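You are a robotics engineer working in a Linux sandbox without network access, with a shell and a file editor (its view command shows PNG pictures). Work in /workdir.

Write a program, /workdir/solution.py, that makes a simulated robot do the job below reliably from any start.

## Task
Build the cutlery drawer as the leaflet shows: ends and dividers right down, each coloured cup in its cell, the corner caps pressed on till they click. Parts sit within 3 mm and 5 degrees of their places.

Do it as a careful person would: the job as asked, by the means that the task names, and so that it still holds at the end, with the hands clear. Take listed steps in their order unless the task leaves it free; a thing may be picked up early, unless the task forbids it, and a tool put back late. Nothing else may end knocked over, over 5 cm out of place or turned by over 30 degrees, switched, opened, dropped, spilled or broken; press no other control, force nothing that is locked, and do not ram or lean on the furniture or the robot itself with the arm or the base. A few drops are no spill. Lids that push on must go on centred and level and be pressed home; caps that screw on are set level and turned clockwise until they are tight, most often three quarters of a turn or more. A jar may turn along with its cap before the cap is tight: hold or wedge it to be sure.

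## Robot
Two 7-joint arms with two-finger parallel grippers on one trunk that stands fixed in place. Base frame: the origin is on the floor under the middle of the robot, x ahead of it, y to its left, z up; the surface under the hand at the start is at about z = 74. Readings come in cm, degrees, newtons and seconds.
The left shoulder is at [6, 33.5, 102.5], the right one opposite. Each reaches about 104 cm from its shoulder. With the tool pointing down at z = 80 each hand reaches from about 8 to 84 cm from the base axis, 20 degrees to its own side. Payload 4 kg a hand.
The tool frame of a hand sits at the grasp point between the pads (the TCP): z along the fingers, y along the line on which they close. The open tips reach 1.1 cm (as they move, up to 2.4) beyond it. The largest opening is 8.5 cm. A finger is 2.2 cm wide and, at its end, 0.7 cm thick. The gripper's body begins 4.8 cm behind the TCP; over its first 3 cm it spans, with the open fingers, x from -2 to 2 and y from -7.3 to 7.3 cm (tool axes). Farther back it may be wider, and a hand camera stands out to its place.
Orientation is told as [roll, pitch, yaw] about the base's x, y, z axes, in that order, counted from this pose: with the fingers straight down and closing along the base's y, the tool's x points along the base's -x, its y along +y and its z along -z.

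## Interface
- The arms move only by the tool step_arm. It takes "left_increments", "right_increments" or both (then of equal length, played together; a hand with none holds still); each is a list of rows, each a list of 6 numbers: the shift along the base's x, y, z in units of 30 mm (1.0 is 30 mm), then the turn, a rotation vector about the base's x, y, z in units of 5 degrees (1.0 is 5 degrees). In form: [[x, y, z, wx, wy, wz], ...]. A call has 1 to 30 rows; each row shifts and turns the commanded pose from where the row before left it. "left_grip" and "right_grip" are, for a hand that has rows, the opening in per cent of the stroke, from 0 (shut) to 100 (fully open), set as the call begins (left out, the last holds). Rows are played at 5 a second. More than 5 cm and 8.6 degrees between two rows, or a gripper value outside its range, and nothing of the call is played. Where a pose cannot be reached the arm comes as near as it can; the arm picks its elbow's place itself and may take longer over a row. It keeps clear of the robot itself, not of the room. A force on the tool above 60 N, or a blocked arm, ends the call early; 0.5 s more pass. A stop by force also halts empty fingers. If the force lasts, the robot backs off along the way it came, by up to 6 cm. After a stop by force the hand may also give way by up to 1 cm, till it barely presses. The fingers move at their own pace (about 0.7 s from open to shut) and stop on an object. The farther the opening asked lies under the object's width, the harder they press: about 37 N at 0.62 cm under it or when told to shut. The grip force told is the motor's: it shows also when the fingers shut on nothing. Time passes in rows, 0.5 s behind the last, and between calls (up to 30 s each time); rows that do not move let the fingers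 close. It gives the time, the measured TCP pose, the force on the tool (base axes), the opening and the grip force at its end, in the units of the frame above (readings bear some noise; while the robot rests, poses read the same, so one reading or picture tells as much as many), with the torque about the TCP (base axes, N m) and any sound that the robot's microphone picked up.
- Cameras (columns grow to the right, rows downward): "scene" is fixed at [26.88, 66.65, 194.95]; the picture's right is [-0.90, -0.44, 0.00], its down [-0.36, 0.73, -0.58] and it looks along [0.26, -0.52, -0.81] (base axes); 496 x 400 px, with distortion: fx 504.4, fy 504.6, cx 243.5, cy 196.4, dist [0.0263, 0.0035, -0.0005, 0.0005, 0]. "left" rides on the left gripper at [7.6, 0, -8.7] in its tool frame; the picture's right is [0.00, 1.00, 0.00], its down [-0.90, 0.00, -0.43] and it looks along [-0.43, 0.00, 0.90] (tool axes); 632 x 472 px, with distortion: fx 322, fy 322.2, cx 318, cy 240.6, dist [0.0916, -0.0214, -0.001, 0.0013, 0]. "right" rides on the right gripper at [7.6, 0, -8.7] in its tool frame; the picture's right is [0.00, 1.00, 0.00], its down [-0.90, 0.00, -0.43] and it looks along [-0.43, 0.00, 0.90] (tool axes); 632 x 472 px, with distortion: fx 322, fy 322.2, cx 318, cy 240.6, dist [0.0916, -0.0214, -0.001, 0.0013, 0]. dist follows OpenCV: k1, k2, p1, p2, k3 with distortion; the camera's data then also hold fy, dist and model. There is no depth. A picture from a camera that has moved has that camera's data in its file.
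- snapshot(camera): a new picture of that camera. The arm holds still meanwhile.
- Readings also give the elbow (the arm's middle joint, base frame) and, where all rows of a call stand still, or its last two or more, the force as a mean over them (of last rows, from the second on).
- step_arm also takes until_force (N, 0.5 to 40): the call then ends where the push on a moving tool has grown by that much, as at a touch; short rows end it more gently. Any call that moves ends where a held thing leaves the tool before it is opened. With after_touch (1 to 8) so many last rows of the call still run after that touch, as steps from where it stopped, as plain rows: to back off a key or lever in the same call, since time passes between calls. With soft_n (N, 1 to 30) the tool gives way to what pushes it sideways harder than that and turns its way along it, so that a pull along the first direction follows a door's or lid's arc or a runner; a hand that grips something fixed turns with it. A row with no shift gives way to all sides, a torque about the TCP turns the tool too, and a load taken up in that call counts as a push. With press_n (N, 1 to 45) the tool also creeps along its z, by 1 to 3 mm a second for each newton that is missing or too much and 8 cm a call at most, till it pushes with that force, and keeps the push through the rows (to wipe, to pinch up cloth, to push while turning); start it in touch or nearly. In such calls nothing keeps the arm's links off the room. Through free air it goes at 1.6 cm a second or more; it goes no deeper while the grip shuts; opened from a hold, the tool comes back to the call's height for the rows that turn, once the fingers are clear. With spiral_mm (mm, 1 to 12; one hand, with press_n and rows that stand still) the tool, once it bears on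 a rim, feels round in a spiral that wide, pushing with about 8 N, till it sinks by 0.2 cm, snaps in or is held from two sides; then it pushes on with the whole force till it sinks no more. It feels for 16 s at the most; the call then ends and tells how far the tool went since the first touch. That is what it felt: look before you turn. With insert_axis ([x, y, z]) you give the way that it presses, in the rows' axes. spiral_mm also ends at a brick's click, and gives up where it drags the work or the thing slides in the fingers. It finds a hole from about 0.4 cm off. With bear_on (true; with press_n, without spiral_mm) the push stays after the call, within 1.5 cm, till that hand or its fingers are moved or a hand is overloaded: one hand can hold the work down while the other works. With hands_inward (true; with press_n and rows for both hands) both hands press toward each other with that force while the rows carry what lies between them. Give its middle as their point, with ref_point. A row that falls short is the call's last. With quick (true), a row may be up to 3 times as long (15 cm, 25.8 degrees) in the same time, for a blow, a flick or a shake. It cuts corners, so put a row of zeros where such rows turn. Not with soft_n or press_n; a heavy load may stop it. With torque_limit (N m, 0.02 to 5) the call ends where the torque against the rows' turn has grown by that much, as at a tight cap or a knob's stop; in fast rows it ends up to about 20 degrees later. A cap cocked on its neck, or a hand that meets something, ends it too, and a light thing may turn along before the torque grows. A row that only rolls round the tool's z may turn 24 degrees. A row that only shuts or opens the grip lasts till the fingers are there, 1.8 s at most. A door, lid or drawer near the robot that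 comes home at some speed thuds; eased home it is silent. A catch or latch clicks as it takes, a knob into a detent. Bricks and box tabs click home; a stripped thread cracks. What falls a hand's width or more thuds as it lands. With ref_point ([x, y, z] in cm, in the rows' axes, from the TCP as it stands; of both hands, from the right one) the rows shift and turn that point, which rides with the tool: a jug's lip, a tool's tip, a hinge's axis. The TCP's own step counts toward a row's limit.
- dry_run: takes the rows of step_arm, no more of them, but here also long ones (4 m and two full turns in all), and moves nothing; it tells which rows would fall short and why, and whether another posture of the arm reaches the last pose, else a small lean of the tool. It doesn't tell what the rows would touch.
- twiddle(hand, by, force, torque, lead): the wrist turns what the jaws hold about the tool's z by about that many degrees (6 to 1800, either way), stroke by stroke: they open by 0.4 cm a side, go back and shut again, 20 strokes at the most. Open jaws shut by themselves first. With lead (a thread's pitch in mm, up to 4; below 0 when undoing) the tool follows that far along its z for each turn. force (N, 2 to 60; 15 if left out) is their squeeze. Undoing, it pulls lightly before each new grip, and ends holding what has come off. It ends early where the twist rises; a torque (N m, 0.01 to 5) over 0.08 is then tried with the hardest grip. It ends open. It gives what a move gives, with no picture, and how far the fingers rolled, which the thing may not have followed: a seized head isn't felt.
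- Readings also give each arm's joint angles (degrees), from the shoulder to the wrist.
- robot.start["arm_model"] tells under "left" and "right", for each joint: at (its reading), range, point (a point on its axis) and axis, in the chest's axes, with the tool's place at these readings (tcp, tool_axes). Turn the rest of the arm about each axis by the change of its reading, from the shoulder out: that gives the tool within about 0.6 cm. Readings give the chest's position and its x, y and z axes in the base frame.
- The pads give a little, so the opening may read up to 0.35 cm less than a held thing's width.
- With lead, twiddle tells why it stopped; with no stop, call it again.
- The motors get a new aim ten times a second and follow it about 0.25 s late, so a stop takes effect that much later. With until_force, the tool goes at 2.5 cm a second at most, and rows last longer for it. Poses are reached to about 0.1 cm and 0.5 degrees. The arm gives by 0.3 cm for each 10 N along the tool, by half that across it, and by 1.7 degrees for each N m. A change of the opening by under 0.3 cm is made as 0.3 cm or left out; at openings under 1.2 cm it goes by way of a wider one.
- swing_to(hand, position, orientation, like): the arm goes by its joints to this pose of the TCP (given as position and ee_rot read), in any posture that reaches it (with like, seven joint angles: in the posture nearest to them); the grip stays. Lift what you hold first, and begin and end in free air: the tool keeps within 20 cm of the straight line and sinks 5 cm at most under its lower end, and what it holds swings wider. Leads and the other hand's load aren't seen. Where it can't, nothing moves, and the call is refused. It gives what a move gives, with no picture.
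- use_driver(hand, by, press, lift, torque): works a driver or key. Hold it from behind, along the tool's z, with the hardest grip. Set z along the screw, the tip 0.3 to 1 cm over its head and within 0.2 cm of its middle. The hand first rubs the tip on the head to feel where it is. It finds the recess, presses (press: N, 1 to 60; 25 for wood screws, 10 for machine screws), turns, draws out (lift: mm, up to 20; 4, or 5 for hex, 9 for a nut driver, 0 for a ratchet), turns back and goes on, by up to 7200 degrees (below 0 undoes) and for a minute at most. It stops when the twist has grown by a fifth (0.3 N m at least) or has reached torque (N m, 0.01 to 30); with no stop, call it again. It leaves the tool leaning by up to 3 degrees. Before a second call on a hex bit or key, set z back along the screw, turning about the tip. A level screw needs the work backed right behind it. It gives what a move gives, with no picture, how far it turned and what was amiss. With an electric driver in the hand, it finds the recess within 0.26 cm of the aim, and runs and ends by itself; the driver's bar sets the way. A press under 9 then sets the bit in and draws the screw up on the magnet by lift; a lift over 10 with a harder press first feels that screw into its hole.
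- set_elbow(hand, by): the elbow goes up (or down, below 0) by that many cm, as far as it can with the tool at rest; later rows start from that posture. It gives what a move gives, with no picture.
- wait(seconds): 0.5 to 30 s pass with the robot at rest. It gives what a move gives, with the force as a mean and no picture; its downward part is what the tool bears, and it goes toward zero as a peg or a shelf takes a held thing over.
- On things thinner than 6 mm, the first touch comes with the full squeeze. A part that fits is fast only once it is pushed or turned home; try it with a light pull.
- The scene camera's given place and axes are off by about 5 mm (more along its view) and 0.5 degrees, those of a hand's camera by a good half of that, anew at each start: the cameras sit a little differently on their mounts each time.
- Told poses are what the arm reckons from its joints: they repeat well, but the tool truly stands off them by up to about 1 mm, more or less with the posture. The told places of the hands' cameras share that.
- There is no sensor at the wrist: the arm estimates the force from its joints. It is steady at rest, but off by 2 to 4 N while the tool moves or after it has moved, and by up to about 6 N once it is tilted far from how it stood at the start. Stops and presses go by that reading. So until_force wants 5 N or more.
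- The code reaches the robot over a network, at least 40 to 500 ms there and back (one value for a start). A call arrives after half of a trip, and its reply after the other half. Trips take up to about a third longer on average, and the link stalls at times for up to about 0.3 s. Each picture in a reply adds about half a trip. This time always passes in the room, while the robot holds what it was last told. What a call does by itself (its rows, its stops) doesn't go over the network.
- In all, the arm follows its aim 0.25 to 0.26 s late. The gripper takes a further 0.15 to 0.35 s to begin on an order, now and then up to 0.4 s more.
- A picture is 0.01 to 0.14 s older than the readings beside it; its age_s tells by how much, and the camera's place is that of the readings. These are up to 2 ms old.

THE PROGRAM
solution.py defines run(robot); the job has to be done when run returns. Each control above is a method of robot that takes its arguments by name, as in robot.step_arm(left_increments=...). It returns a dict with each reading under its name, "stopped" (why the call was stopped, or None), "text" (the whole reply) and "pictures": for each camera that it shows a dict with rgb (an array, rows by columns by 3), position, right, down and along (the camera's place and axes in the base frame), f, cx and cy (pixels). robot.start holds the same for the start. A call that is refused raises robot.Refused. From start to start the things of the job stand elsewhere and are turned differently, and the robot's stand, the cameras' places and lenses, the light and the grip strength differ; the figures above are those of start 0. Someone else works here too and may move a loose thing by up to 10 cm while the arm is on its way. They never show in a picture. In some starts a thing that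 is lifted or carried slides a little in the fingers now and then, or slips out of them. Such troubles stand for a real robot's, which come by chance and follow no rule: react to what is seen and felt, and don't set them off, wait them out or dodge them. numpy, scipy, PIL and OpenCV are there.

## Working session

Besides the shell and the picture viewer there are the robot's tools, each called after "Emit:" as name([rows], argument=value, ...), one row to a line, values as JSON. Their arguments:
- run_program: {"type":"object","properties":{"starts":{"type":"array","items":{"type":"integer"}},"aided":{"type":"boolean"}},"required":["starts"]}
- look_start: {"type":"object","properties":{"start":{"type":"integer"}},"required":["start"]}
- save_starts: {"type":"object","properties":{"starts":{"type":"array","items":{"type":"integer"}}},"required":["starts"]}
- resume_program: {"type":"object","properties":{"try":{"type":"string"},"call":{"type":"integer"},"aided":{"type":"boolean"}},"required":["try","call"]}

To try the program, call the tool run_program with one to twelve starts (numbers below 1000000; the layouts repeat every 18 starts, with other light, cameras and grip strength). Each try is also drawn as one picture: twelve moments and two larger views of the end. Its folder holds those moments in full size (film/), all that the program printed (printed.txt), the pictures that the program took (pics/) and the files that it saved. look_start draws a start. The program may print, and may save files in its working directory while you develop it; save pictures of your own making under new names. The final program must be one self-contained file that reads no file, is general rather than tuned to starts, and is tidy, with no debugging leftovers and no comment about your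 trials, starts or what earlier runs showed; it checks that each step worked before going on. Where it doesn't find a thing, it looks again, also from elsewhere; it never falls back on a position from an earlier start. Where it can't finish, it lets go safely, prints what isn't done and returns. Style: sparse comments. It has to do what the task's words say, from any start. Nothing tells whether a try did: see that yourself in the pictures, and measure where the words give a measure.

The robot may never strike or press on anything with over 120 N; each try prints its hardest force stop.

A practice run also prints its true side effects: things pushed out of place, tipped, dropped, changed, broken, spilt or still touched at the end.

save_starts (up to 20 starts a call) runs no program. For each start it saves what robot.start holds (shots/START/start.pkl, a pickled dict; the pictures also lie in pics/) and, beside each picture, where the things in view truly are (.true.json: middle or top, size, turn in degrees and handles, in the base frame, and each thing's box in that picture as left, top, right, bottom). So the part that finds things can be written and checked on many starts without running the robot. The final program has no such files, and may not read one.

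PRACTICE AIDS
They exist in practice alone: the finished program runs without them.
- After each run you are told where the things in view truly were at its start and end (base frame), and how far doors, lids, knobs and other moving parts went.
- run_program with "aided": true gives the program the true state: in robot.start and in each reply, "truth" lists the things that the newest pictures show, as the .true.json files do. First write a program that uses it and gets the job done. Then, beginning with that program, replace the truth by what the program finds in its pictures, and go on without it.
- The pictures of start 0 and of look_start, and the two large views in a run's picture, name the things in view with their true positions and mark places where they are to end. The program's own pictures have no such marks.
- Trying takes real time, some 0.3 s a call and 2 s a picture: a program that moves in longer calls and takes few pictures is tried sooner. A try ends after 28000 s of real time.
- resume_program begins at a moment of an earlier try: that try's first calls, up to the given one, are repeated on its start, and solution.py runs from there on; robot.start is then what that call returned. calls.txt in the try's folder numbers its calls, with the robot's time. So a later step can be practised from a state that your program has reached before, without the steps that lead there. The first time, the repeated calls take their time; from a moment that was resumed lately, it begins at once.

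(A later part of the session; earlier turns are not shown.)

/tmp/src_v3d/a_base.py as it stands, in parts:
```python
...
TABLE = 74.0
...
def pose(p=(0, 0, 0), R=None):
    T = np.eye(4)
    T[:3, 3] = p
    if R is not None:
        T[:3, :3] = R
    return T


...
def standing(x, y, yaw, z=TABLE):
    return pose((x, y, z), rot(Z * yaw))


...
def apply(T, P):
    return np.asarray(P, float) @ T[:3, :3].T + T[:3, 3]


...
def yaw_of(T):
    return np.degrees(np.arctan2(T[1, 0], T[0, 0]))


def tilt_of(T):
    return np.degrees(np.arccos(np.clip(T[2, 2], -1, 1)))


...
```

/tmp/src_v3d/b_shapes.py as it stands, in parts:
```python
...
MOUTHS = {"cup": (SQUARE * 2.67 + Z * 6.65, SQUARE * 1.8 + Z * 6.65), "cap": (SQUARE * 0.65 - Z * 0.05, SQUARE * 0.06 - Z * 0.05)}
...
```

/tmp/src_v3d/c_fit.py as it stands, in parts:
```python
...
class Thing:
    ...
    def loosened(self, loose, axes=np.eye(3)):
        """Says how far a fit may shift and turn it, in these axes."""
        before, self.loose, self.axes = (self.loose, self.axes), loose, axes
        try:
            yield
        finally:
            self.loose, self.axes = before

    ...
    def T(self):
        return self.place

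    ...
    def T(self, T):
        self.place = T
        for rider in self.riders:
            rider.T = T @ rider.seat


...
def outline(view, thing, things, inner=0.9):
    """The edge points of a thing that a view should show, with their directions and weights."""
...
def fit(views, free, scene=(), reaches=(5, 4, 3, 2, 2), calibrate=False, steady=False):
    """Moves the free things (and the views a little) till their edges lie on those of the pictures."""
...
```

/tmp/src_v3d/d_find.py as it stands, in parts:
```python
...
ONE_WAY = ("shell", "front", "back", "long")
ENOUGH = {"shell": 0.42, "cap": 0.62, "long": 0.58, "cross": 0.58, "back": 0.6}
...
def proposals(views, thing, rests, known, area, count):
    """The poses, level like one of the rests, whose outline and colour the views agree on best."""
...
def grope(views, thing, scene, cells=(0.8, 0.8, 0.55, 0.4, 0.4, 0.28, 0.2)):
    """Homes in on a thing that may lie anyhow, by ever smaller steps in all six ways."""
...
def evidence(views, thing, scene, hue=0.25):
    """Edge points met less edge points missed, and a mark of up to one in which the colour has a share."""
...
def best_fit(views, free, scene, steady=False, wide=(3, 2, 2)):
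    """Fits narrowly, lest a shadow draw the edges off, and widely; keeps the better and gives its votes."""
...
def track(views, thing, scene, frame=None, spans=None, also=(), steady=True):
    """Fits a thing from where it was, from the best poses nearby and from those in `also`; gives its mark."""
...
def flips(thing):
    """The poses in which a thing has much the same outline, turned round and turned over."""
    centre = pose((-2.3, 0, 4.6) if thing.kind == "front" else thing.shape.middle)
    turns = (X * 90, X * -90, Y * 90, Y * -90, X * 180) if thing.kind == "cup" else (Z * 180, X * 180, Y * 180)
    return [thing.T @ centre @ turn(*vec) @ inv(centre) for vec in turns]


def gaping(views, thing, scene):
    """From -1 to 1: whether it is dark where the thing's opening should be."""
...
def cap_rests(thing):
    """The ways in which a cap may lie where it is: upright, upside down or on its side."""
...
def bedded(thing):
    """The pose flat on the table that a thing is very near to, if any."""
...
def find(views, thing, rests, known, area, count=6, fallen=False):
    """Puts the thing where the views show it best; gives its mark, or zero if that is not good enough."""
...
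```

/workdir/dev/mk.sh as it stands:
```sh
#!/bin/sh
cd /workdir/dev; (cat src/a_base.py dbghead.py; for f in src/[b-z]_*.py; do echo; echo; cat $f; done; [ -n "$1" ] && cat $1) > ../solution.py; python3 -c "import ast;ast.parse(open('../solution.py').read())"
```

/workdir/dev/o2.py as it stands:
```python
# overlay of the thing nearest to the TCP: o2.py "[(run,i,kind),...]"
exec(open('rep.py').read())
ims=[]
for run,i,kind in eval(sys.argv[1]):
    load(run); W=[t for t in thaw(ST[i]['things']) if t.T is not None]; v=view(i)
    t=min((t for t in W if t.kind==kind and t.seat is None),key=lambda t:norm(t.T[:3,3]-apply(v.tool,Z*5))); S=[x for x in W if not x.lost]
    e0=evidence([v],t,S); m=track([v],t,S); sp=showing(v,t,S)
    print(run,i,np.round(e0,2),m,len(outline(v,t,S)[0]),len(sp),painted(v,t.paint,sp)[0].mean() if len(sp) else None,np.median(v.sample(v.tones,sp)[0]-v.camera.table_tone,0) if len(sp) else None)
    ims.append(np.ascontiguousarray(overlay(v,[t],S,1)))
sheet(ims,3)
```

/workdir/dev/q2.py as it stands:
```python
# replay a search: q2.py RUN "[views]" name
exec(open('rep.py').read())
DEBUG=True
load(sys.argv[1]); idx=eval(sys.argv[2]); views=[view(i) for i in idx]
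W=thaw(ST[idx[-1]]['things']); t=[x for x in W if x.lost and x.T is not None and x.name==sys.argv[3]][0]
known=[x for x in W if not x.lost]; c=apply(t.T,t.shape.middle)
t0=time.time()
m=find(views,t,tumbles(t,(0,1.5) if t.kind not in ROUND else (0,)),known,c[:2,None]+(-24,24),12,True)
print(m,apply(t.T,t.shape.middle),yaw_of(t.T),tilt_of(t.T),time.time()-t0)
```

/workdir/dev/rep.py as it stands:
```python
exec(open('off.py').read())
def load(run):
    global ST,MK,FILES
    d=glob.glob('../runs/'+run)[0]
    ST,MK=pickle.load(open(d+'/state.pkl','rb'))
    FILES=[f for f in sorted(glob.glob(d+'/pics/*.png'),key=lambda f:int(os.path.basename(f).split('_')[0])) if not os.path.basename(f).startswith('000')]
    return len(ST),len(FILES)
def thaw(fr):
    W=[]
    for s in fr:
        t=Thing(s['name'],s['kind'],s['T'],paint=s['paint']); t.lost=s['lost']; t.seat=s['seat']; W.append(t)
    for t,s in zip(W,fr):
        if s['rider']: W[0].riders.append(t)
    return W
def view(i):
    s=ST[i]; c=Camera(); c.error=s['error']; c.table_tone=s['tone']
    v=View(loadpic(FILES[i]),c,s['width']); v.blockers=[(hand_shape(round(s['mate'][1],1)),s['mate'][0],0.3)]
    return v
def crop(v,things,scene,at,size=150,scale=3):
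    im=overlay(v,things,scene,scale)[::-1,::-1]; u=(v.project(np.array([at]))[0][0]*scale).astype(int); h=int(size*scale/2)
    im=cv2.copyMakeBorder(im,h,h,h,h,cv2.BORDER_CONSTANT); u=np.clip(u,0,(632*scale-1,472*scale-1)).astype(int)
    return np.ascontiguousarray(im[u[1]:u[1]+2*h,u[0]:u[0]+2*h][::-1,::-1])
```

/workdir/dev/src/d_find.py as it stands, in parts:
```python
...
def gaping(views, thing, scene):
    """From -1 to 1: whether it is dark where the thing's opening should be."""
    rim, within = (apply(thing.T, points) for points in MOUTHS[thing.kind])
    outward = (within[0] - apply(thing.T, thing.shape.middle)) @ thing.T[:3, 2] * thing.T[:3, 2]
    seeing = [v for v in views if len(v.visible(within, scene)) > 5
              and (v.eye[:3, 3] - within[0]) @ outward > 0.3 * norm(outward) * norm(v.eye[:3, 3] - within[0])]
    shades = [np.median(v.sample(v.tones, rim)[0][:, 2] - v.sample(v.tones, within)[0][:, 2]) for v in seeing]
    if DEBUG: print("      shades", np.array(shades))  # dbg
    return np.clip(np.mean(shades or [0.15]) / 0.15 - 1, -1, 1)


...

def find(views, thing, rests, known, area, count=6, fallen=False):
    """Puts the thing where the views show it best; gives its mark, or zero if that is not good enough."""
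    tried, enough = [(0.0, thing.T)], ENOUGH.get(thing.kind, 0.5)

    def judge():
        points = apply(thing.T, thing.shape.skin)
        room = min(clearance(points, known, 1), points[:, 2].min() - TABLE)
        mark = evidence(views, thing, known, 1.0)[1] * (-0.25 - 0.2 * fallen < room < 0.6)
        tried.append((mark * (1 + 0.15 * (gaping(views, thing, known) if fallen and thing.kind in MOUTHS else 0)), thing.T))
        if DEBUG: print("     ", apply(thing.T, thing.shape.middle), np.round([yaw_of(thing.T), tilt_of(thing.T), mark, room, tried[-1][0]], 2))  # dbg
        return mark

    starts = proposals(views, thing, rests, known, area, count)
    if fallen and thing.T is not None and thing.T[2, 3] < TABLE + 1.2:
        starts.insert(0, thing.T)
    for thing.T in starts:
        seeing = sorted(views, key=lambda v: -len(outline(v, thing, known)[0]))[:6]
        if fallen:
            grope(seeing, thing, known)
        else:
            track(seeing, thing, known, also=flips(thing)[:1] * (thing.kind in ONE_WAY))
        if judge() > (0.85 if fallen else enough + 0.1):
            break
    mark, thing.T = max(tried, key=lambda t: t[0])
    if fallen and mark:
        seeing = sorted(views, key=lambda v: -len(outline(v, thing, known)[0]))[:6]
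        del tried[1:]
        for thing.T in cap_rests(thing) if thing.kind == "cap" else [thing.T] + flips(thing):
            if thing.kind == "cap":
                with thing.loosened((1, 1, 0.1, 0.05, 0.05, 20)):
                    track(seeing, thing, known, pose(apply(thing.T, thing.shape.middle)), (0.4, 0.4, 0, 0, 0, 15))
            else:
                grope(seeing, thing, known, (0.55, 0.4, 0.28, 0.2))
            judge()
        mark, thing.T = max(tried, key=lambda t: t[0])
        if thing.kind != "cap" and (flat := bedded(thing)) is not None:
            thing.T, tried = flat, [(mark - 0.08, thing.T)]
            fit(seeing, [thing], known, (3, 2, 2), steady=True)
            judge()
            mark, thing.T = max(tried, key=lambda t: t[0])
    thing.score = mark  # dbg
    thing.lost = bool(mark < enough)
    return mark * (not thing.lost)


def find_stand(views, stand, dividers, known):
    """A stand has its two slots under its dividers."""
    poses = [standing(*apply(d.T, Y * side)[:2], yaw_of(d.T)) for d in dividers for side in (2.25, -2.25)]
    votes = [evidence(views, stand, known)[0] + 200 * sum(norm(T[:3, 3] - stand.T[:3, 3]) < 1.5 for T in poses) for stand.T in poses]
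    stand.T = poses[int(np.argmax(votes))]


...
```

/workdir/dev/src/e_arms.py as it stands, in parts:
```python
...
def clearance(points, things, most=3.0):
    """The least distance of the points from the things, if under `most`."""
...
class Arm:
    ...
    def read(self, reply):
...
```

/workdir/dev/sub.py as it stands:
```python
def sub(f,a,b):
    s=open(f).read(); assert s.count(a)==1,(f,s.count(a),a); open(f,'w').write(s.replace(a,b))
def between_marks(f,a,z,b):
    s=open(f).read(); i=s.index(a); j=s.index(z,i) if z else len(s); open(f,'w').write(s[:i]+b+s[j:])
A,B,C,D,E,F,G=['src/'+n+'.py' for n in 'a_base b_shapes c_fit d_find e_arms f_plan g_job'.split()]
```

View /workdir/pics/z.png

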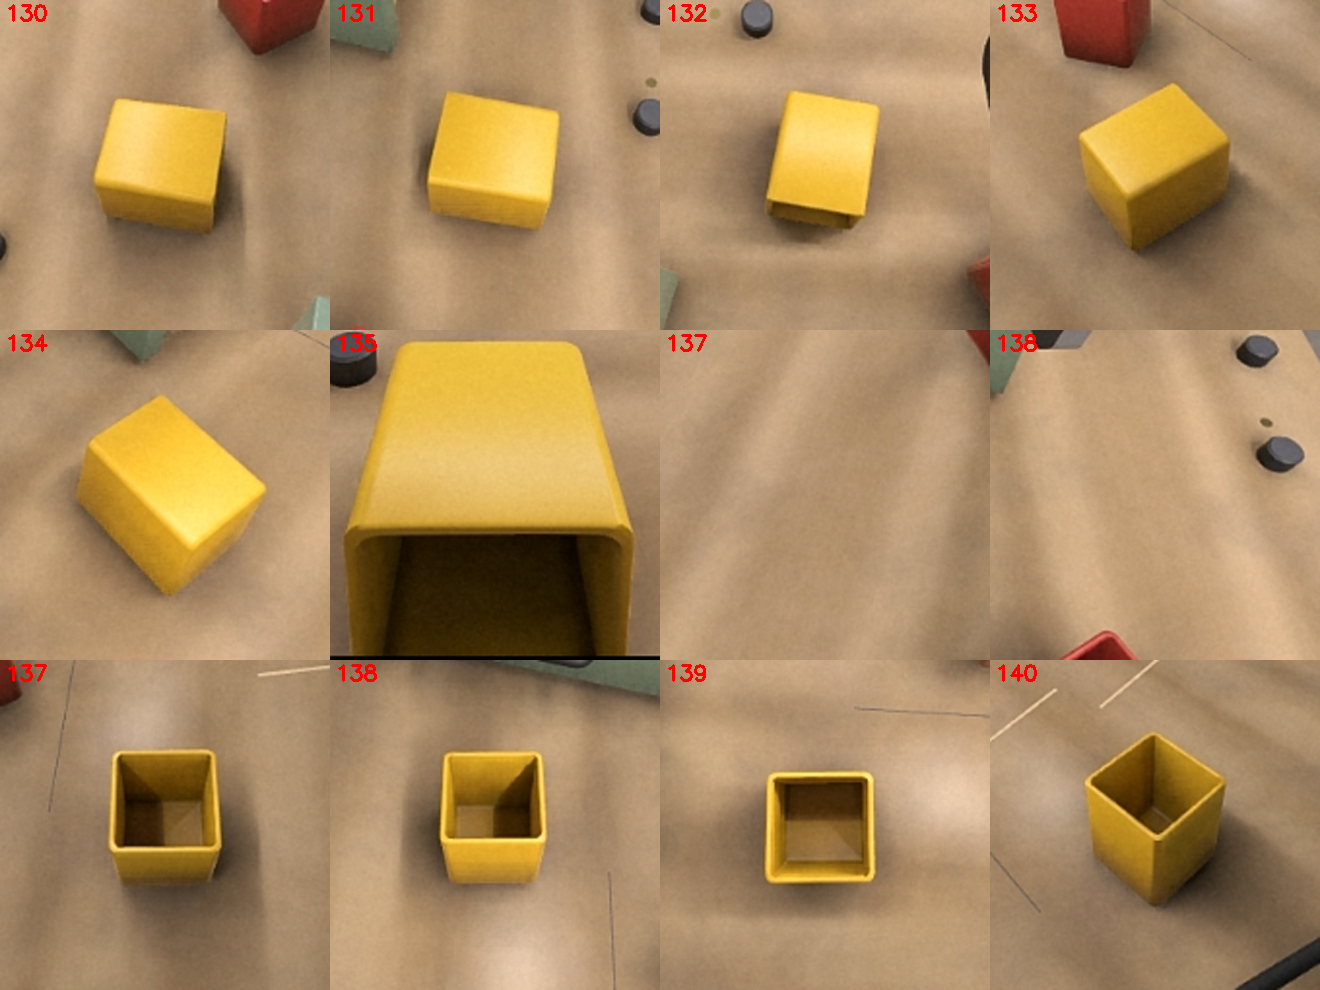

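```bash
cd /workdir/dev; python3 - <<'E'
import json,glob
for s in (0,1,5,74,73):
    for t in json.load(open(f'../shots/{s}/pics/000_scene.true.json')) if isinstance(json.load(open(f'../shots/{s}/pics/000_scene.true.json')),list) else json.load(open(f'../shots/{s}/pics/000_scene.true.json'))['things']:
        if 'cup' in str(t.get('name',t)): print(s,t); break
E
cat > q3.py <<'E'
exec(open('rep.py').read())
load('034_start74'); idx=[121,123,124,125,126,127,128,129]
W=thaw(ST[127]['things']); t=[x for x in W if x.name=='yellow cup'][0]; known=[x for x in W if not x.lost]
views=[view(i) for i in idx[1:]]
t.T=standing(75.65,23.6,151.7); fit(views,[t],known,(3,2,2),steady=True); print(t.T[:3,3],evidence(views,t,known))
ims=[crop(v,[t],known+[t],apply(t.T,t.shape.middle),130 if k<5 else 260,5 if k<5 else 2.5) for k,v in enumerate(views)][:6]
ims=[cv2.resize(i,(650,650)) for i in ims]
cv2.imwrite('../pics/z.png',np.vstack([np.hstack(ims[:3]),np.hstack(ims[3:])]))
E
python3 q3.py; grep -n "def overlay" -A14 off.py
```

```text
0 {'name': 'drawer cup', 'centre': [64.6, 35.3, 77.3], 'size': [5.6, 5.6, 6.6], 'yaw': -90.0, 'tilt': 0, 'foot_top_z': [74.0, 80.6], 'box': [145, 310, 179, 349]}
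1 {'name': 'drawer cup', 'centre': [62.9, 45.5, 77.3], 'size': [5.6, 5.6, 6.6], 'yaw': 87.0, 'tilt': 0, 'foot_top_z': [74.0, 80.6], 'box': [111, 291, 158, 346]}
5 {'name': 'drawer cup', 'centre': [43.5, 27.4, 77.3], 'size': [5.6, 5.6, 6.6], 'yaw': -83.0, 'tilt': 0, 'foot_top_z': [74.0, 80.6], 'box': [154, 141, 181, 173]}
74 {'name': 'drawer cup', 'centre': [54.8, 37.7, 77.3], 'size': [5.6, 5.6, 6.6], 'yaw': -61.0, 'tilt': 0, 'foot_top_z': [74.0, 80.6], 'box': [82, 278, 134, 339]}
73 {'name': 'drawer cup', 'centre': [62.9, 45.5, 77.3], 'size': [5.6, 5.6, 6.6], 'yaw': 87.0, 'tilt': 0, 'foot_top_z': [74.0, 80.6], 'box': [135, 283, 173, 330]}
[75.612 23.731 73.995] (np.float64(402.34826683044446), np.float64(0.8836076298632138))
```

View /workdir/pics/z.png

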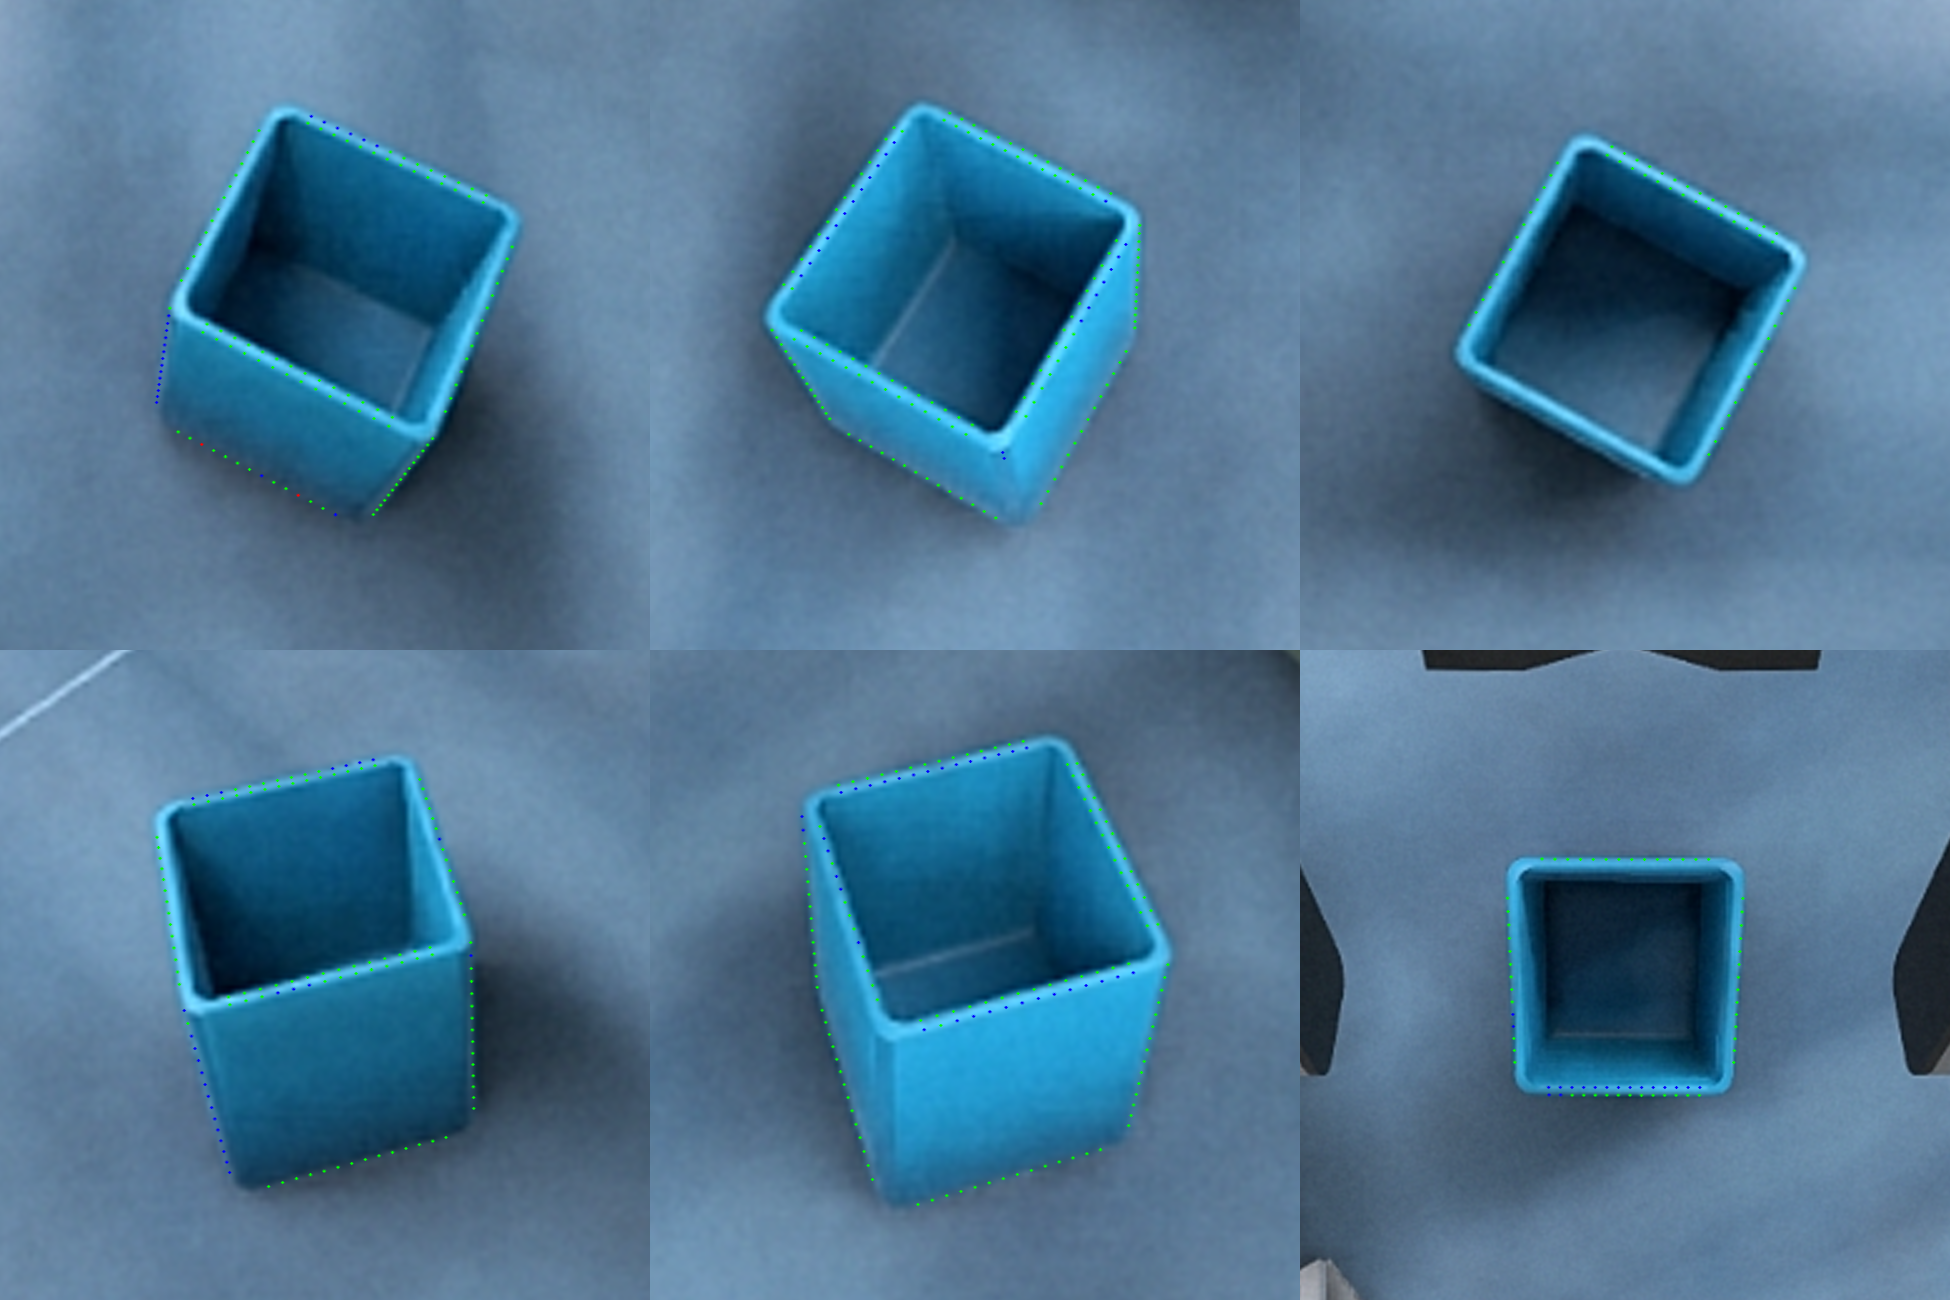

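```bash
cd /workdir/dev; cat > e10.py <<'E'
exec(open('sub.py').read())
between_marks(D,'def find(views','def find_stand','''def find(views, thing, rests, known, area, count=6, fallen=False):
    """Puts the thing where the views show it best; gives its mark, or zero if that is not good enough."""
    tried, enough = [(0.0, 0.0, thing.T)], ENOUGH.get(thing.kind, 0.5)

    def judge(favour=0.0):
        points = apply(thing.T, thing.shape.skin)
        room = min(clearance(points, known, 1), points[:, 2].min() - TABLE)
        mark = evidence(views, thing, known, 1.0)[1] * (-0.25 - 0.2 * fallen < room < 0.6)
        favour += 0.15 * gaping(views, thing, known) if fallen and thing.kind in MOUTHS else 0
        tried.append((mark * (1 + favour), mark, thing.T))
        if DEBUG: print("     ", apply(thing.T, thing.shape.middle), np.round([yaw_of(thing.T), tilt_of(thing.T), mark, room, tried[-1][0]], 2))  # dbg
        return mark

    def seeing():
        return sorted(views, key=lambda v: -len(outline(v, thing, known)[0]))[:6]

    starts = proposals(views, thing, rests, known, area, count)
    if fallen and thing.T is not None and thing.T[2, 3] < TABLE + 1.2:
        starts.insert(0, thing.T)
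    for thing.T in starts:
        if fallen:
            grope(seeing(), thing, known)
        else:
            track(seeing(), thing, known, also=flips(thing)[:1] * (thing.kind in ONE_WAY))
        if judge() > (0.85 if fallen else enough + 0.1):
            break
    _, mark, thing.T = max(tried, key=lambda t: t[0])
    if fallen and mark:
        best_views = seeing()
        del tried[1:]
        for thing.T in cap_rests(thing) if thing.kind == "cap" else [thing.T] + flips(thing):
            if thing.kind == "cap":
                with thing.loosened((1, 1, 0.1, 0.05, 0.05, 20)):
                    track(best_views, thing, known, pose(apply(thing.T, thing.shape.middle)), (0.4, 0.4, 0, 0, 0, 15))
            else:
                grope(best_views, thing, known, (0.55, 0.4, 0.28, 0.2))
            if judge() > 0.4 and thing.kind != "cap" and (flat := bedded(thing)) is not None:
                thing.T = flat
                best_fit(best_views, [thing], known, True)
                judge(0.1)
        _, mark, thing.T = max(tried, key=lambda t: t[0])
    thing.score = mark  # dbg
    thing.lost = bool(mark < enough)
    return mark * (not thing.lost)


''')
sub(D,'''    """From -1 to 1: whether it is dark''','''    """From -1 to 2: whether it is dark''')
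sub(D,"/ 0.15 - 1, -1, 1)","/ 0.15 - 1, -1, 2)")
E
python3 e10.py; ./mk.sh; python3 q2.py 034_start74 "range(123,128)" "yellow cup" | grep -v shades; python3 o2.py "[('032_start63',73,'long')]"; cat d1.py; cat off.py | head -20
```

```text
   peaks yellow cup [0.808 0.776 0.581 0.264 0.21  0.201 0.189 0.189 0.181 0.172 0.171 0.17 ]
      [75.688 23.66  77.051] [151.69   0.62   0.76  -0.29   0.99]
      [75.702 23.656 77.19 ] [151.38 177.8    0.89  -0.21   0.89]
      [75.691 23.665 77.045] [151.47   0.56   0.79  -0.29   1.03]
      [75.619 23.732 77.299] [151.84   0.01   0.86  -0.     1.21]
      [75.728 23.973 77.506] [151.08  99.24   0.56   0.16   0.56]
      [76.041 24.199 77.92 ] [151.51  91.62   0.     1.     0.  ]
      [76.25  23.429 77.794] [80.79 89.27  0.    1.    0.  ]
      [75.024 23.945 77.919] [-46.2   91.71   0.     1.     0.  ]
      [75.661 23.591 77.28 ] [151.77 179.81   0.81  -0.03   0.81]
      [75.646 23.579 77.296] [151.63 179.99   0.83  -0.     0.91]
0.8622837474705054 [75.619 23.732 77.299] 151.83566537893148 0.011986316399923116 6.721900463104248
032_start63 73 [80.94  0.82] 0.8231585552594498 137 10 0.22369428 [ 0.031  0.137 -0.082]
exec(open('rep.py').read())
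DEBUG=len(sys.argv)>3
ims=[]
for s in eval(sys.argv[1]):
    load(f'025_start{s}'); done={}
    for k,at,a,b in pickle.load(open(f'../runs/025_start{s}/drops.pkl','rb')):
        W=thaw(ST[a]['things']); t=W[k]
        if t.kind not in sys.argv[2].split(',') and sys.argv[2]!='all': continue
        for j,T in done.items(): W[j].T=T; W[j].lost=False
        vs=[view(i) for i in range(a,b)]; known=[w for w in W if not w.lost]; t0=time.time()
        B=[w.T for w in known]; follow_knocks(vs,known,apply(standing(*at[:2,3],yaw_of(at)),t.shape.skin[::9])); print([(w.name,w.lost,gap(b,w.T).round(1)) for w,b in zip(known,B) if w.T is not b or w.lost] or '',end=''); known=[w for w in known if not w.lost]
        ok=find(vs,t,tumbles(t,(0,1.5) if t.kind in('long','cross','back') else (0,)),known,at[:2,3,None]+(-22,22),12,True)
        if ok: done[k]=t.T
        print(s,a,t.name,ok,round(t.score,2),apply(t.T,t.shape.middle).round(1),round(yaw_of(t.T)),round(tilt_of(t.T)),'t',round(time.time()-t0,1),flush=True)
        c=apply(t.T,t.shape.middle); v=max(vs,key=lambda v:len(outline(v,t,known)[0])); sz={'cap':50,'cup':130,'long':380}.get(t.kind,260)
        im=cv2.resize(crop(v,[t],known+[t],c,sz,200/sz),(200,200)); cv2.putText(im,f'{s} {a} {t.score:.2f} {tilt_of(t.T):.0f}',(3,15),0,0.5,(255,0,0),1); ims.append(im)
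        if ok: pickle.dump((freeze(W),k),open(f'/tmp/fell_{s}_{a}.pkl','wb'))
sheet(ims,min(8,len(ims)),'../pics/z'+os.environ.get('Z','')+'.png')
# offline helpers: exec the sources, load survey data with truth
import os
os.environ['OMP_NUM_THREADS']='1'; os.environ['OPENBLAS_NUM_THREADS']='1'
import glob
exec(''.join(open(f).read() for f in ['src/a_base.py','dbghead.py']+sorted(glob.glob('src/[b-z]_*.py'))))
exec(open('dbg.py').read())
cv2.setNumThreads(1)
KIND={'drawer shell':'shell','drawer back':'back','cutlery drawer front':'front','cross divider':'cross','long divider':'long','drawer cup':'cup','corner cap':'cap','long stand':'long stand','short stand':'short stand'}
SURVEYS=sorted(glob.glob('../runs/01[89]_*')+glob.glob('../runs/020_*'),key=lambda d:int(d.split('start')[1])%18)
def truth(layout):
    th={}
    for f in sorted(glob.glob(f'../shots/{layout}/pics/*.true.json')):
        for t in json.load(open(f))['things']: th[(t['name'],tuple(t['centre']))]=t
    out=[]
    for a in th.values():
        k=KIND[a['name']]; T=standing(a['centre'][0],a['centre'][1],a['yaw'],a['foot_top_z'][0])
        if k=='front': T=T@shift(2.9)
        out.append(Thing(k,k,T))
    return out
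def survey_views(d,first=1):
```

```bash
cd /workdir/dev; grep -H -B2 "slipped out" ../runs/0*/log.txt | grep -v "^--" | grep -E "dropped|slipped" | cut -c9-120; grep -l "slipped" ../runs/0*/printed.txt | tr '\n' ' '; cat tail_drop.py; ls ../runs | cut -c1-3 | uniq -c | tr '\n' ' '
```

```text
024_start36/log.txt:!! the front slipped out
024_start37/log.txt:!! the red cup slipped out
024_start37/log.txt:!! the corner cap slipped out
024_start39/log.txt:!! the back slipped out
024_start40/log.txt:!! the yellow cup slipped out
024_start43/log.txt:!! the corner cap slipped out
025_start2/log.txt:!! the front slipped out
030_start44/log.txt-    dropped at [ 54.86 -33.47  81.87]
030_start44/log.txt:!! the back slipped out
030_start44/log.txt-    dropped at [39.94 -5.74 81.97]
030_start44/log.txt:!! the long divider slipped out
033_start66/log.txt-    dropped at [60.65 30.02 80.27]
033_start66/log.txt:!! the red cup slipped out
033_start66/log.txt-    dropped at [ 57.04 -31.23  80.95]
033_start66/log.txt:!! the corner cap slipped out
033_start71/log.txt-    dropped at [62.16 26.32 76.52]
033_start71/log.txt:!! the red cup slipped out
033_start71/log.txt-    dropped at [51.99  8.6  83.83]
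033_start71/log.txt:!! the corner cap slipped out
../runs/023_start3/printed.txt ../runs/023_start7/printed.txt ../runs/024_start36/printed.txt ../runs/024_start37/printed.txt ../runs/024_start39/printed.txt ../runs/024_start40/printed.txt ../runs/024_start43/printed.txt ../runs/030_start44/printed.txt ../runs/033_start66/printed.txt ../runs/033_start71/printed.txt 

def run(robot):
    b = Builder(robot); b.survey()
    rng = np.random.default_rng(int(abs(b.shell.T[0, 3]) * 1000))
    DROPS = []
    L, R = b.arms
    for k in (9, 11, 12, 6, 8, 2, 4, 0, 1):
        step = b.steps[k]
        try:
            loose = [t for t in b.things if t.paint == step.paint and not t.lost]
            goals = release_poses(loose[0], b.shell.T @ step.seat)
            move, thing = min(((plan(b.arms, t, goals), t) for t in loose), key=lambda m: m[0].cost)
            if move.cost == np.inf:
                move = plan_relay(b.arms, thing, goals, b.spots)
            b.pick(move, thing); arm = move.arm
            if k == 9:
                T0 = arm.T
                s = SIDE[arm.hand]
                arm.travel(tool_pose((55, 8 * s, 108), 180 + 0 * s, (-60 * s, 0, 0)))
                c = apply(thing.T, (0, 0, 0.6))
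                for el in (10, 30):
                    T = viewing(c, 90 * s, el, 20)
                    with contextlib.suppress(Trouble):
                        arm.mate.travel(T, OPEN); arm.mate.look(); dbg('underside', len(STATES) - 1, c)
                arm.mate.park(); arm.travel(T0)
            path = arm.route(raised(move.goal, 9 if k < 9 else 3) @ arm.hold, arm.width)
            n = min(int(rng.integers(3, 8)), len(path) - 3)
            arm.play(path[:n - 2]); arm.load = None; thing.lost = True
            at = path[n] @ inv(arm.hold)
            arm.play(path[n - 2:n + 3], arm.width + 1.5)
            arm.line(within_reach(arm.hand, raised(arm.T, 8)))
            centre = np.r_[at[:2, 3], TABLE + 2]; first = len(STATES)
            for a in sorted(b.arms, key=lambda a: norm(SHOULDER[a.hand] - centre))[:1]:
                a.mate.park()
                for heading, el in ((0, 60), (90, 60), (-90, 60), (180, 80), (45 * SIDE[a.hand], 45), (-45 * SIDE[a.hand], 45)):
                    T = viewing(centre, heading, el, 36)
                    p = strain(a.hand, T) < np.inf and a.route(T, OPEN)
                    if p and a.follow(p + [T], OPEN): a.look()
            DROPS.append((b.things.index(thing), at, first, len(STATES))); pickle.dump(DROPS, open('drops.pkl', 'wb'))
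            dbg('dropped', step.name, n, at[:3, 3], first, len(STATES), arm.heard); arm.heard = ''
        except Trouble as t:
            dbg('!!', t)
            for a in b.arms:
                if a.load: a.load.lost = True; a.load = None; a.grip(OPEN)
    for a in b.arms: a.park()
    for d, lean in ((12, 45), (7, 45), (5, 45), (3.5, 45), (3.5, 35), (3.5, 25)):
        TL = tool_pose((55 + d / 2, 0.5, 105), 180, (-lean, 0, 0)); TR = tool_pose((55 - d / 2, -0.5, 105), 90, (lean, 0, 0))
        if d == 12:
            L.travel(TL @ shift(z=-12), 7.5); R.travel(TR @ shift(z=-12), 2.2)
        L.line(TL, 1.0, 2, until_force=10); R.line(TR, 1.0, 2, until_force=10)
        dbg('meet', d, lean, gap(TL, L.T), gap(TR, R.T), L.force, R.force, L.apart([L.T]))
      1 002       1 003       1 004       1 005       1 006       1 007       1 008       1 009       1 010       1 011       1 012       1 013       1 014       1 015       1 016       2 018       8 019       8 020       1 021       1 022       6 023       8 024       6 025       2 026       1 027       1 028       1 029       2 030       6 031       6 032       6 033       6 034       1 036 
```

Emit:
run_program(starts=[36,37,39,40,43,44])

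```text
start 36: the program ran to its end; ended at 1284 s after 550 calls; force stops 0; side effects: none; picture: runs/037_start36/film.png
truly, at the start (base frame, cm): drawer shell middle [71.0, -10.9, 78.1], turned -90.0 degrees; drawer back middle [77.4, -36.9, 77.3], turned -92.0 degrees; cutlery drawer front middle [67.7, 18.6, 78.6], turned -112.0 degrees; cross divider middle [66.5, -46.3, 77.2], turned -25.0 degrees; long divider middle [49.7, -13.0, 77.2], turned -100.0 degrees; cross divider middle [64.6, -50.4, 77.2], turned -25.0 degrees; long divider middle [54.1, -13.7, 77.2], turned -100.0 degrees; drawer cup middle [64.6, 35.4, 77.3], turned -90.0 degrees; drawer cup middle [82.0, 32.3, 77.3], turned -98.0 degrees; drawer cup middle [54.3, 32.4, 77.3], turned -111.0 degrees; corner cap middle [47.8, 15.5, 74.6], turned 176.0 degrees; corner cap middle [50.1, 10.3, 74.6], turned 159.0 degrees; corner cap middle [57.3, -35.9, 74.6], turned 12.0 degrees; corner cap middle [45.1, -41.8, 74.6], turned 98.0 degrees; short stand middle [65.5, -48.3, 75.0], turned -25.0 degrees; long stand middle [51.9, -13.4, 75.0], turned -100.0 degrees
truly, at the end (base frame, cm): drawer shell middle [71.0, -10.9, 78.1], turned -90.0 degrees; drawer back middle [70.9, -29.5, 78.1], turned 90.0 degrees; cutlery drawer front middle [71.1, 10.6, 79.4], turned -90.0 degrees; cross divider middle [71.0, -16.4, 77.5], turned 0.0 degrees; long divider middle [67.8, -10.8, 77.5], turned -90.0 degrees; cross divider middle [70.9, -22.8, 77.5], turned 0.0 degrees; long divider middle [74.2, -10.9, 77.5], turned -90.0 degrees; drawer cup middle [64.6, -26.0, 78.1], turned -90.0 degrees; drawer cup middle [71.0, -26.0, 78.1], turned 0.0 degrees; drawer cup middle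 [77.4, -26.1, 78.1], turned 179.0 degrees; corner cap middle [81.2, 7.6, 82.2], turned -43.0 degrees; corner cap middle [81.0, -29.6, 82.2], turned 69.0 degrees; corner cap middle [60.8, -29.5, 82.2], turned 71.0 degrees; corner cap middle [61.0, 7.7, 82.2], turned -63.0 degrees; long stand middle [51.9, -13.4, 75.0], turned -100.0 degrees

start 37: the program ran to its end; ended at 1524 s after 720 calls; force stops 0; side effects: none; picture: runs/037_start37/film.png
truly, at the start (base frame, cm): drawer shell middle [65.5, -2.0, 78.1], turned -85.0 degrees; drawer back middle [63.0, -25.5, 77.3], turned -90.0 degrees; cutlery drawer front middle [65.1, 29.1, 78.6], turned -104.0 degrees; cross divider middle [66.8, -33.2, 77.2], turned -27.0 degrees; long divider middle [42.1, 8.0, 77.2], turned -98.0 degrees; cross divider middle [64.8, -37.2, 77.2], turned -27.0 degrees; long divider middle [46.6, 7.3, 77.2], turned -98.0 degrees; drawer cup middle [62.9, 45.5, 77.3], turned 87.0 degrees; drawer cup middle [76.6, 41.2, 77.3], turned -85.0 degrees; drawer cup middle [49.1, 45.8, 77.3], turned 88.0 degrees; corner cap middle [55.3, 43.0, 74.6], turned -141.0 degrees; corner cap middle [42.8, 30.6, 74.6], turned -2.0 degrees; corner cap middle [40.9, -18.5, 74.6], turned -166.0 degrees; corner cap middle [45.7, -30.5, 74.6], turned -28.0 degrees; long stand middle [44.3, 7.6, 75.0], turned -98.0 degrees
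truly, at the end (base frame, cm): drawer shell middle [65.5, -2.1, 78.1], turned -84.0 degrees; drawer back middle [67.3, -20.6, 78.1], turned 96.0 degrees; cutlery drawer front middle [63.4, 19.3, 79.4], turned -84.0 degrees; cross divider middle [66.7, -13.9, 77.5], turned 5.0 degrees; long divider middle [68.7, -1.8, 77.5], turned -84.0 degrees; cross divider middle [66.0, -7.6, 77.5], turned 5.0 degrees; long divider middle [62.3, -2.4, 77.5], turned -85.0 degrees; drawer cup middle [60.6, -17.8, 78.1], turned -84.0 degrees; drawer cup middle [67.0, -17.2, 78.1], turned -174.0 degrees; drawer cup middle [73.4, -16.5, 78.1], turned 5.0 degrees; corner cap middle [53.7, 15.4, 82.2], turned 48.0 degrees; corner cap middle [77.3, -19.6, 82.2], turned -67.0 degrees; corner cap middle [73.8, 17.4, 82.2], turned 143.0 degrees; corner cap middle [57.2, -21.6, 82.2], turned 61.0 degrees; long stand middle [44.3, 7.7, 75.0], turned -98.0 degrees; short stand middle [65.8, -35.2, 75.0], turned -27.0 degrees
Trying again with the front: the front is not where it was.
Trying again with a corner cap: the corner cap slipped out.
Trying again with a corner cap: the grip on the corner cap failed.

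start 39: the program ran to its end; ended at 1279 s after 524 calls; force stops 0; side effects: none; picture: runs/037_start39/film.png
truly, at the start (base frame, cm): drawer shell middle [62.3, -11.9, 78.1], turned 78.0 degrees; drawer back middle [58.0, -35.5, 77.3], turned -90.0 degrees; cutlery drawer front middle [60.9, 21.9, 78.6], turned -85.0 degrees; cross divider middle [61.7, -44.2, 77.2], turned 33.0 degrees; long divider middle [37.8, -9.7, 77.2], turned -89.0 degrees; cross divider middle [64.1, -47.9, 77.2], turned 33.0 degrees; long divider middle [42.3, -9.6, 77.2], turned -89.0 degrees; drawer cup middle [60.1, 31.8, 77.3], turned -93.0 degrees; drawer cup middle [82.7, 31.7, 77.3], turned 141.0 degrees; drawer cup middle [45.0, 38.1, 77.3], turned 21.0 degrees; corner cap middle [36.6, 25.9, 74.6], turned -119.0 degrees; corner cap middle [59.1, 13.8, 74.6], turned 84.0 degrees; corner cap middle [50.4, -43.9, 74.6], turned 48.0 degrees; corner cap middle [35.7, -34.4, 74.6], turned -23.0 degrees; short stand middle [62.9, -46.0, 75.0], turned 33.0 degrees; long stand middle [40.1, -9.7, 75.0], turned -89.0 degrees
truly, at the end (base frame, cm): drawer shell middle [62.4, -11.7, 78.1], turned 78.0 degrees; drawer back middle [66.2, 6.5, 78.1], turned -102.0 degrees; cutlery drawer front middle [57.9, -32.7, 79.4], turned 78.0 degrees; cross divider middle [63.5, -6.3, 77.5], turned -12.0 degrees; long divider middle [65.4, -12.4, 77.5], turned 78.0 degrees; cross divider middle [64.8, -0.1, 77.5], turned -12.0 degrees; long divider middle [59.2, -11.1, 77.5], turned 78.0 degrees; drawer cup middle [71.8, 1.8, 78.1], turned 168.0 degrees; drawer cup middle [65.4, 3.1, 78.1], turned 78.0 degrees; drawer cup middle [59.3, 4.5, 78.1], turned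 -12.0 degrees; corner cap middle [48.6, -27.8, 82.2], turned 44.0 degrees; corner cap middle [56.3, 8.6, 82.2], turned 73.0 degrees; corner cap middle [68.4, -32.0, 82.2], turned -170.0 degrees; corner cap middle [76.1, 4.4, 82.2], turned -14.0 degrees; long stand middle [40.1, -9.7, 75.0], turned -89.0 degrees

start 40: the program ran to its end; ended at 1191 s after 515 calls; force stops 0; side effects: none; picture: runs/037_start40/film.png
truly, at the start (base frame, cm): drawer shell middle [61.2, -15.0, 78.1], turned 79.0 degrees; drawer back middle [61.8, -42.8, 77.3], turned -92.0 degrees; cutlery drawer front middle [60.1, 14.1, 78.6], turned -97.0 degrees; cross divider middle [57.7, -50.6, 77.2], turned 14.0 degrees; long divider middle [35.3, -17.5, 77.2], turned -91.0 degrees; cross divider middle [58.8, -55.0, 77.2], turned 14.0 degrees; long divider middle [39.8, -17.6, 77.2], turned -91.0 degrees; drawer cup middle [55.6, 26.6, 77.3], turned -21.0 degrees; drawer cup middle [74.6, 29.9, 77.3], turned -129.0 degrees; drawer cup middle [41.8, 21.8, 77.3], turned -101.0 degrees; corner cap middle [39.6, 13.8, 74.6], turned -29.0 degrees; corner cap middle [33.4, 4.0, 74.6], turned 59.0 degrees; corner cap middle [45.4, -40.6, 74.6], turned -69.0 degrees; corner cap middle [36.8, -42.2, 74.6], turned 135.0 degrees; short stand middle [58.2, -52.8, 75.0], turned 14.0 degrees; long stand middle [37.5, -17.5, 75.0], turned -91.0 degrees
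truly, at the end (base frame, cm): drawer shell middle [61.3, -14.9, 78.1], turned 79.0 degrees; drawer back middle [64.9, 3.3, 78.1], turned -101.0 degrees; cutlery drawer front middle [57.0, -36.0, 79.4], turned 79.0 degrees; cross divider middle [62.3, -9.5, 77.5], turned -11.0 degrees; long divider middle [64.4, -15.5, 77.6], turned 79.0 degrees; cross divider middle [63.6, -3.3, 77.6], turned -11.0 degrees; long divider middle [58.1, -14.3, 77.5], turned 79.0 degrees; drawer cup middle [70.6, -1.3, 78.1], turned -101.0 degrees; drawer cup middle [64.2, 0.0, 78.1], turned -102.0 degrees; drawer cup middle [57.9, 1.1, 78.1], turned -12.0 degrees; corner cap middle [55.0, 5.3, 82.2], turned -46.0 degrees; corner cap middle [74.8, 1.3, 82.2], turned 108.0 degrees; corner cap middle [47.7, -31.2, 82.2], turned -101.0 degrees; corner cap middle [67.5, -35.2, 82.2], turned -125.0 degrees; long stand middle [37.5, -17.5, 75.0], turned -91.0 degrees

start 43: the program ran to its end; ended at 1135 s after 511 calls; force stops 0; side effects: none; picture: runs/037_start43/film.png
truly, at the start (base frame, cm): drawer shell middle [57.3, -0.1, 78.1], turned -103.0 degrees; drawer back middle [63.7, -27.2, 77.3], turned -101.0 degrees; cutlery drawer front middle [46.9, 33.9, 78.6], turned -90.0 degrees; cross divider middle [64.3, -33.9, 77.2], turned 8.0 degrees; long divider middle [33.8, -7.2, 77.2], turned -86.0 degrees; cross divider middle [65.0, -38.4, 77.2], turned 8.0 degrees; long divider middle [38.3, -6.9, 77.2], turned -86.0 degrees; drawer cup middle [55.5, 43.1, 77.3], turned -102.0 degrees; drawer cup middle [77.9, 39.3, 77.3], turned -10.0 degrees; drawer cup middle [36.0, 47.9, 77.3], turned 94.0 degrees; corner cap middle [30.0, 20.8, 74.6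], turned 134.0 degrees; corner cap middle [43.5, 26.2, 74.6], turned -106.0 degrees; corner cap middle [28.0, -18.9, 74.6], turned -137.0 degrees; corner cap middle [36.6, -31.6, 74.6], turned 127.0 degrees; short stand middle [64.7, -36.2, 75.0], turned 8.0 degrees; long stand middle [36.0, -7.1, 75.0], turned -86.0 degrees
truly, at the end (base frame, cm): drawer shell middle [57.3, 0.0, 78.1], turned -103.0 degrees; drawer back middle [53.2, -18.2, 78.1], turned 78.0 degrees; cutlery drawer front middle [61.9, 21.0, 79.4], turned -103.0 degrees; cross divider middle [54.7, -11.6, 77.5], turned -13.0 degrees; long divider middle [54.2, 0.7, 77.5], turned -102.0 degrees; cross divider middle [56.1, -5.4, 77.5], turned -13.0 degrees; long divider middle [60.4, -0.7, 77.5], turned -102.0 degrees; drawer cup middle [47.7, -13.4, 78.1], turned -102.0 degrees; drawer cup middle [54.0, -14.7, 78.1], turned -11.0 degrees; drawer cup middle [60.2, -16.1, 78.1], turned -12.0 degrees; corner cap middle [63.1, -20.4, 82.2], turned -78.0 degrees; corner cap middle [71.1, 15.9, 82.2], turned 31.0 degrees; corner cap middle [43.4, -16.0, 82.2], turned 141.0 degrees; corner cap middle [51.4, 20.3, 82.2], turned 84.0 degrees; long stand middle [36.0, -7.1, 75.0], turned -86.0 degrees

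start 44: the program ran to its end; ended at 1830 s after 828 calls; force stops 0; side effects: none; picture: runs/037_start44/film.png
truly, at the start (base frame, cm): drawer shell middle [57.1, -8.0, 78.1], turned -92.0 degrees; drawer back middle [54.9, -33.4, 77.3], turned -92.0 degrees; cutlery drawer front middle [56.1, 21.1, 78.6], turned -104.0 degrees; cross divider middle [58.4, -38.5, 77.2], turned -8.0 degrees; long divider middle [33.3, -5.5, 77.2], turned -92.0 degrees; cross divider middle [57.8, -42.9, 77.2], turned -8.0 degrees; long divider middle [37.8, -5.7, 77.2], turned -92.0 degrees; drawer cup middle [50.2, 44.7, 77.3], turned 117.0 degrees; drawer cup middle [61.6, 33.1, 77.3], turned -82.0 degrees; drawer cup middle [40.6, 33.9, 77.3], turned -116.0 degrees; corner cap middle [40.4, 23.7, 74.6], turned -152.0 degrees; corner cap middle [30.2, 19.7, 74.6], turned 170.0 degrees; corner cap middle [34.1, -34.6, 74.6], turned 43.0 degrees; corner cap middle [41.6, -43.6, 74.6], turned -22.0 degrees; short stand middle [58.1, -40.7, 75.0], turned -8.0 degrees; long stand middle [35.6, -5.6, 75.0], turned -92.0 degrees
truly, at the end (base frame, cm): drawer shell middle [57.2, -7.9, 78.1], turned -92.0 degrees; drawer back middle [56.5, -26.6, 78.1], turned 88.0 degrees; cutlery drawer front middle [58.0, 13.5, 79.4], turned -92.0 degrees; cross divider middle [57.0, -13.4, 77.5], turned -2.0 degrees; long divider middle [54.0, -7.8, 77.5], turned -92.0 degrees; cross divider middle [56.7, -19.8, 77.6], turned -2.0 degrees; long divider middle [60.4, -8.0, 77.5], turned -92.0 degrees; drawer cup middle [50.2, -22.7, 78.1], turned 177.0 degrees; drawer cup middle [56.6, -23.1, 78.1], turned -92.0 degrees; drawer cup middle [63.0, -23.3, 78.1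], turned -92.0 degrees; corner cap middle [46.4, -26.1, 82.2], turned -99.0 degrees; corner cap middle [66.6, -26.9, 82.2], turned 28.0 degrees; corner cap middle [47.8, 11.0, 82.2], turned -33.0 degrees; corner cap middle [68.0, 10.3, 82.2], turned -133.0 degrees; long stand middle [35.6, -5.6, 75.0], turned -92.0 degrees; short stand middle [58.1, -40.7, 75.0], turned -8.0 degrees
Trying again with the red cup: the red cup has slid too far in the fingers.
Trying again with a corner cap: the corner cap slipped out.
Trying again with a corner cap: the corner cap slipped out.
```

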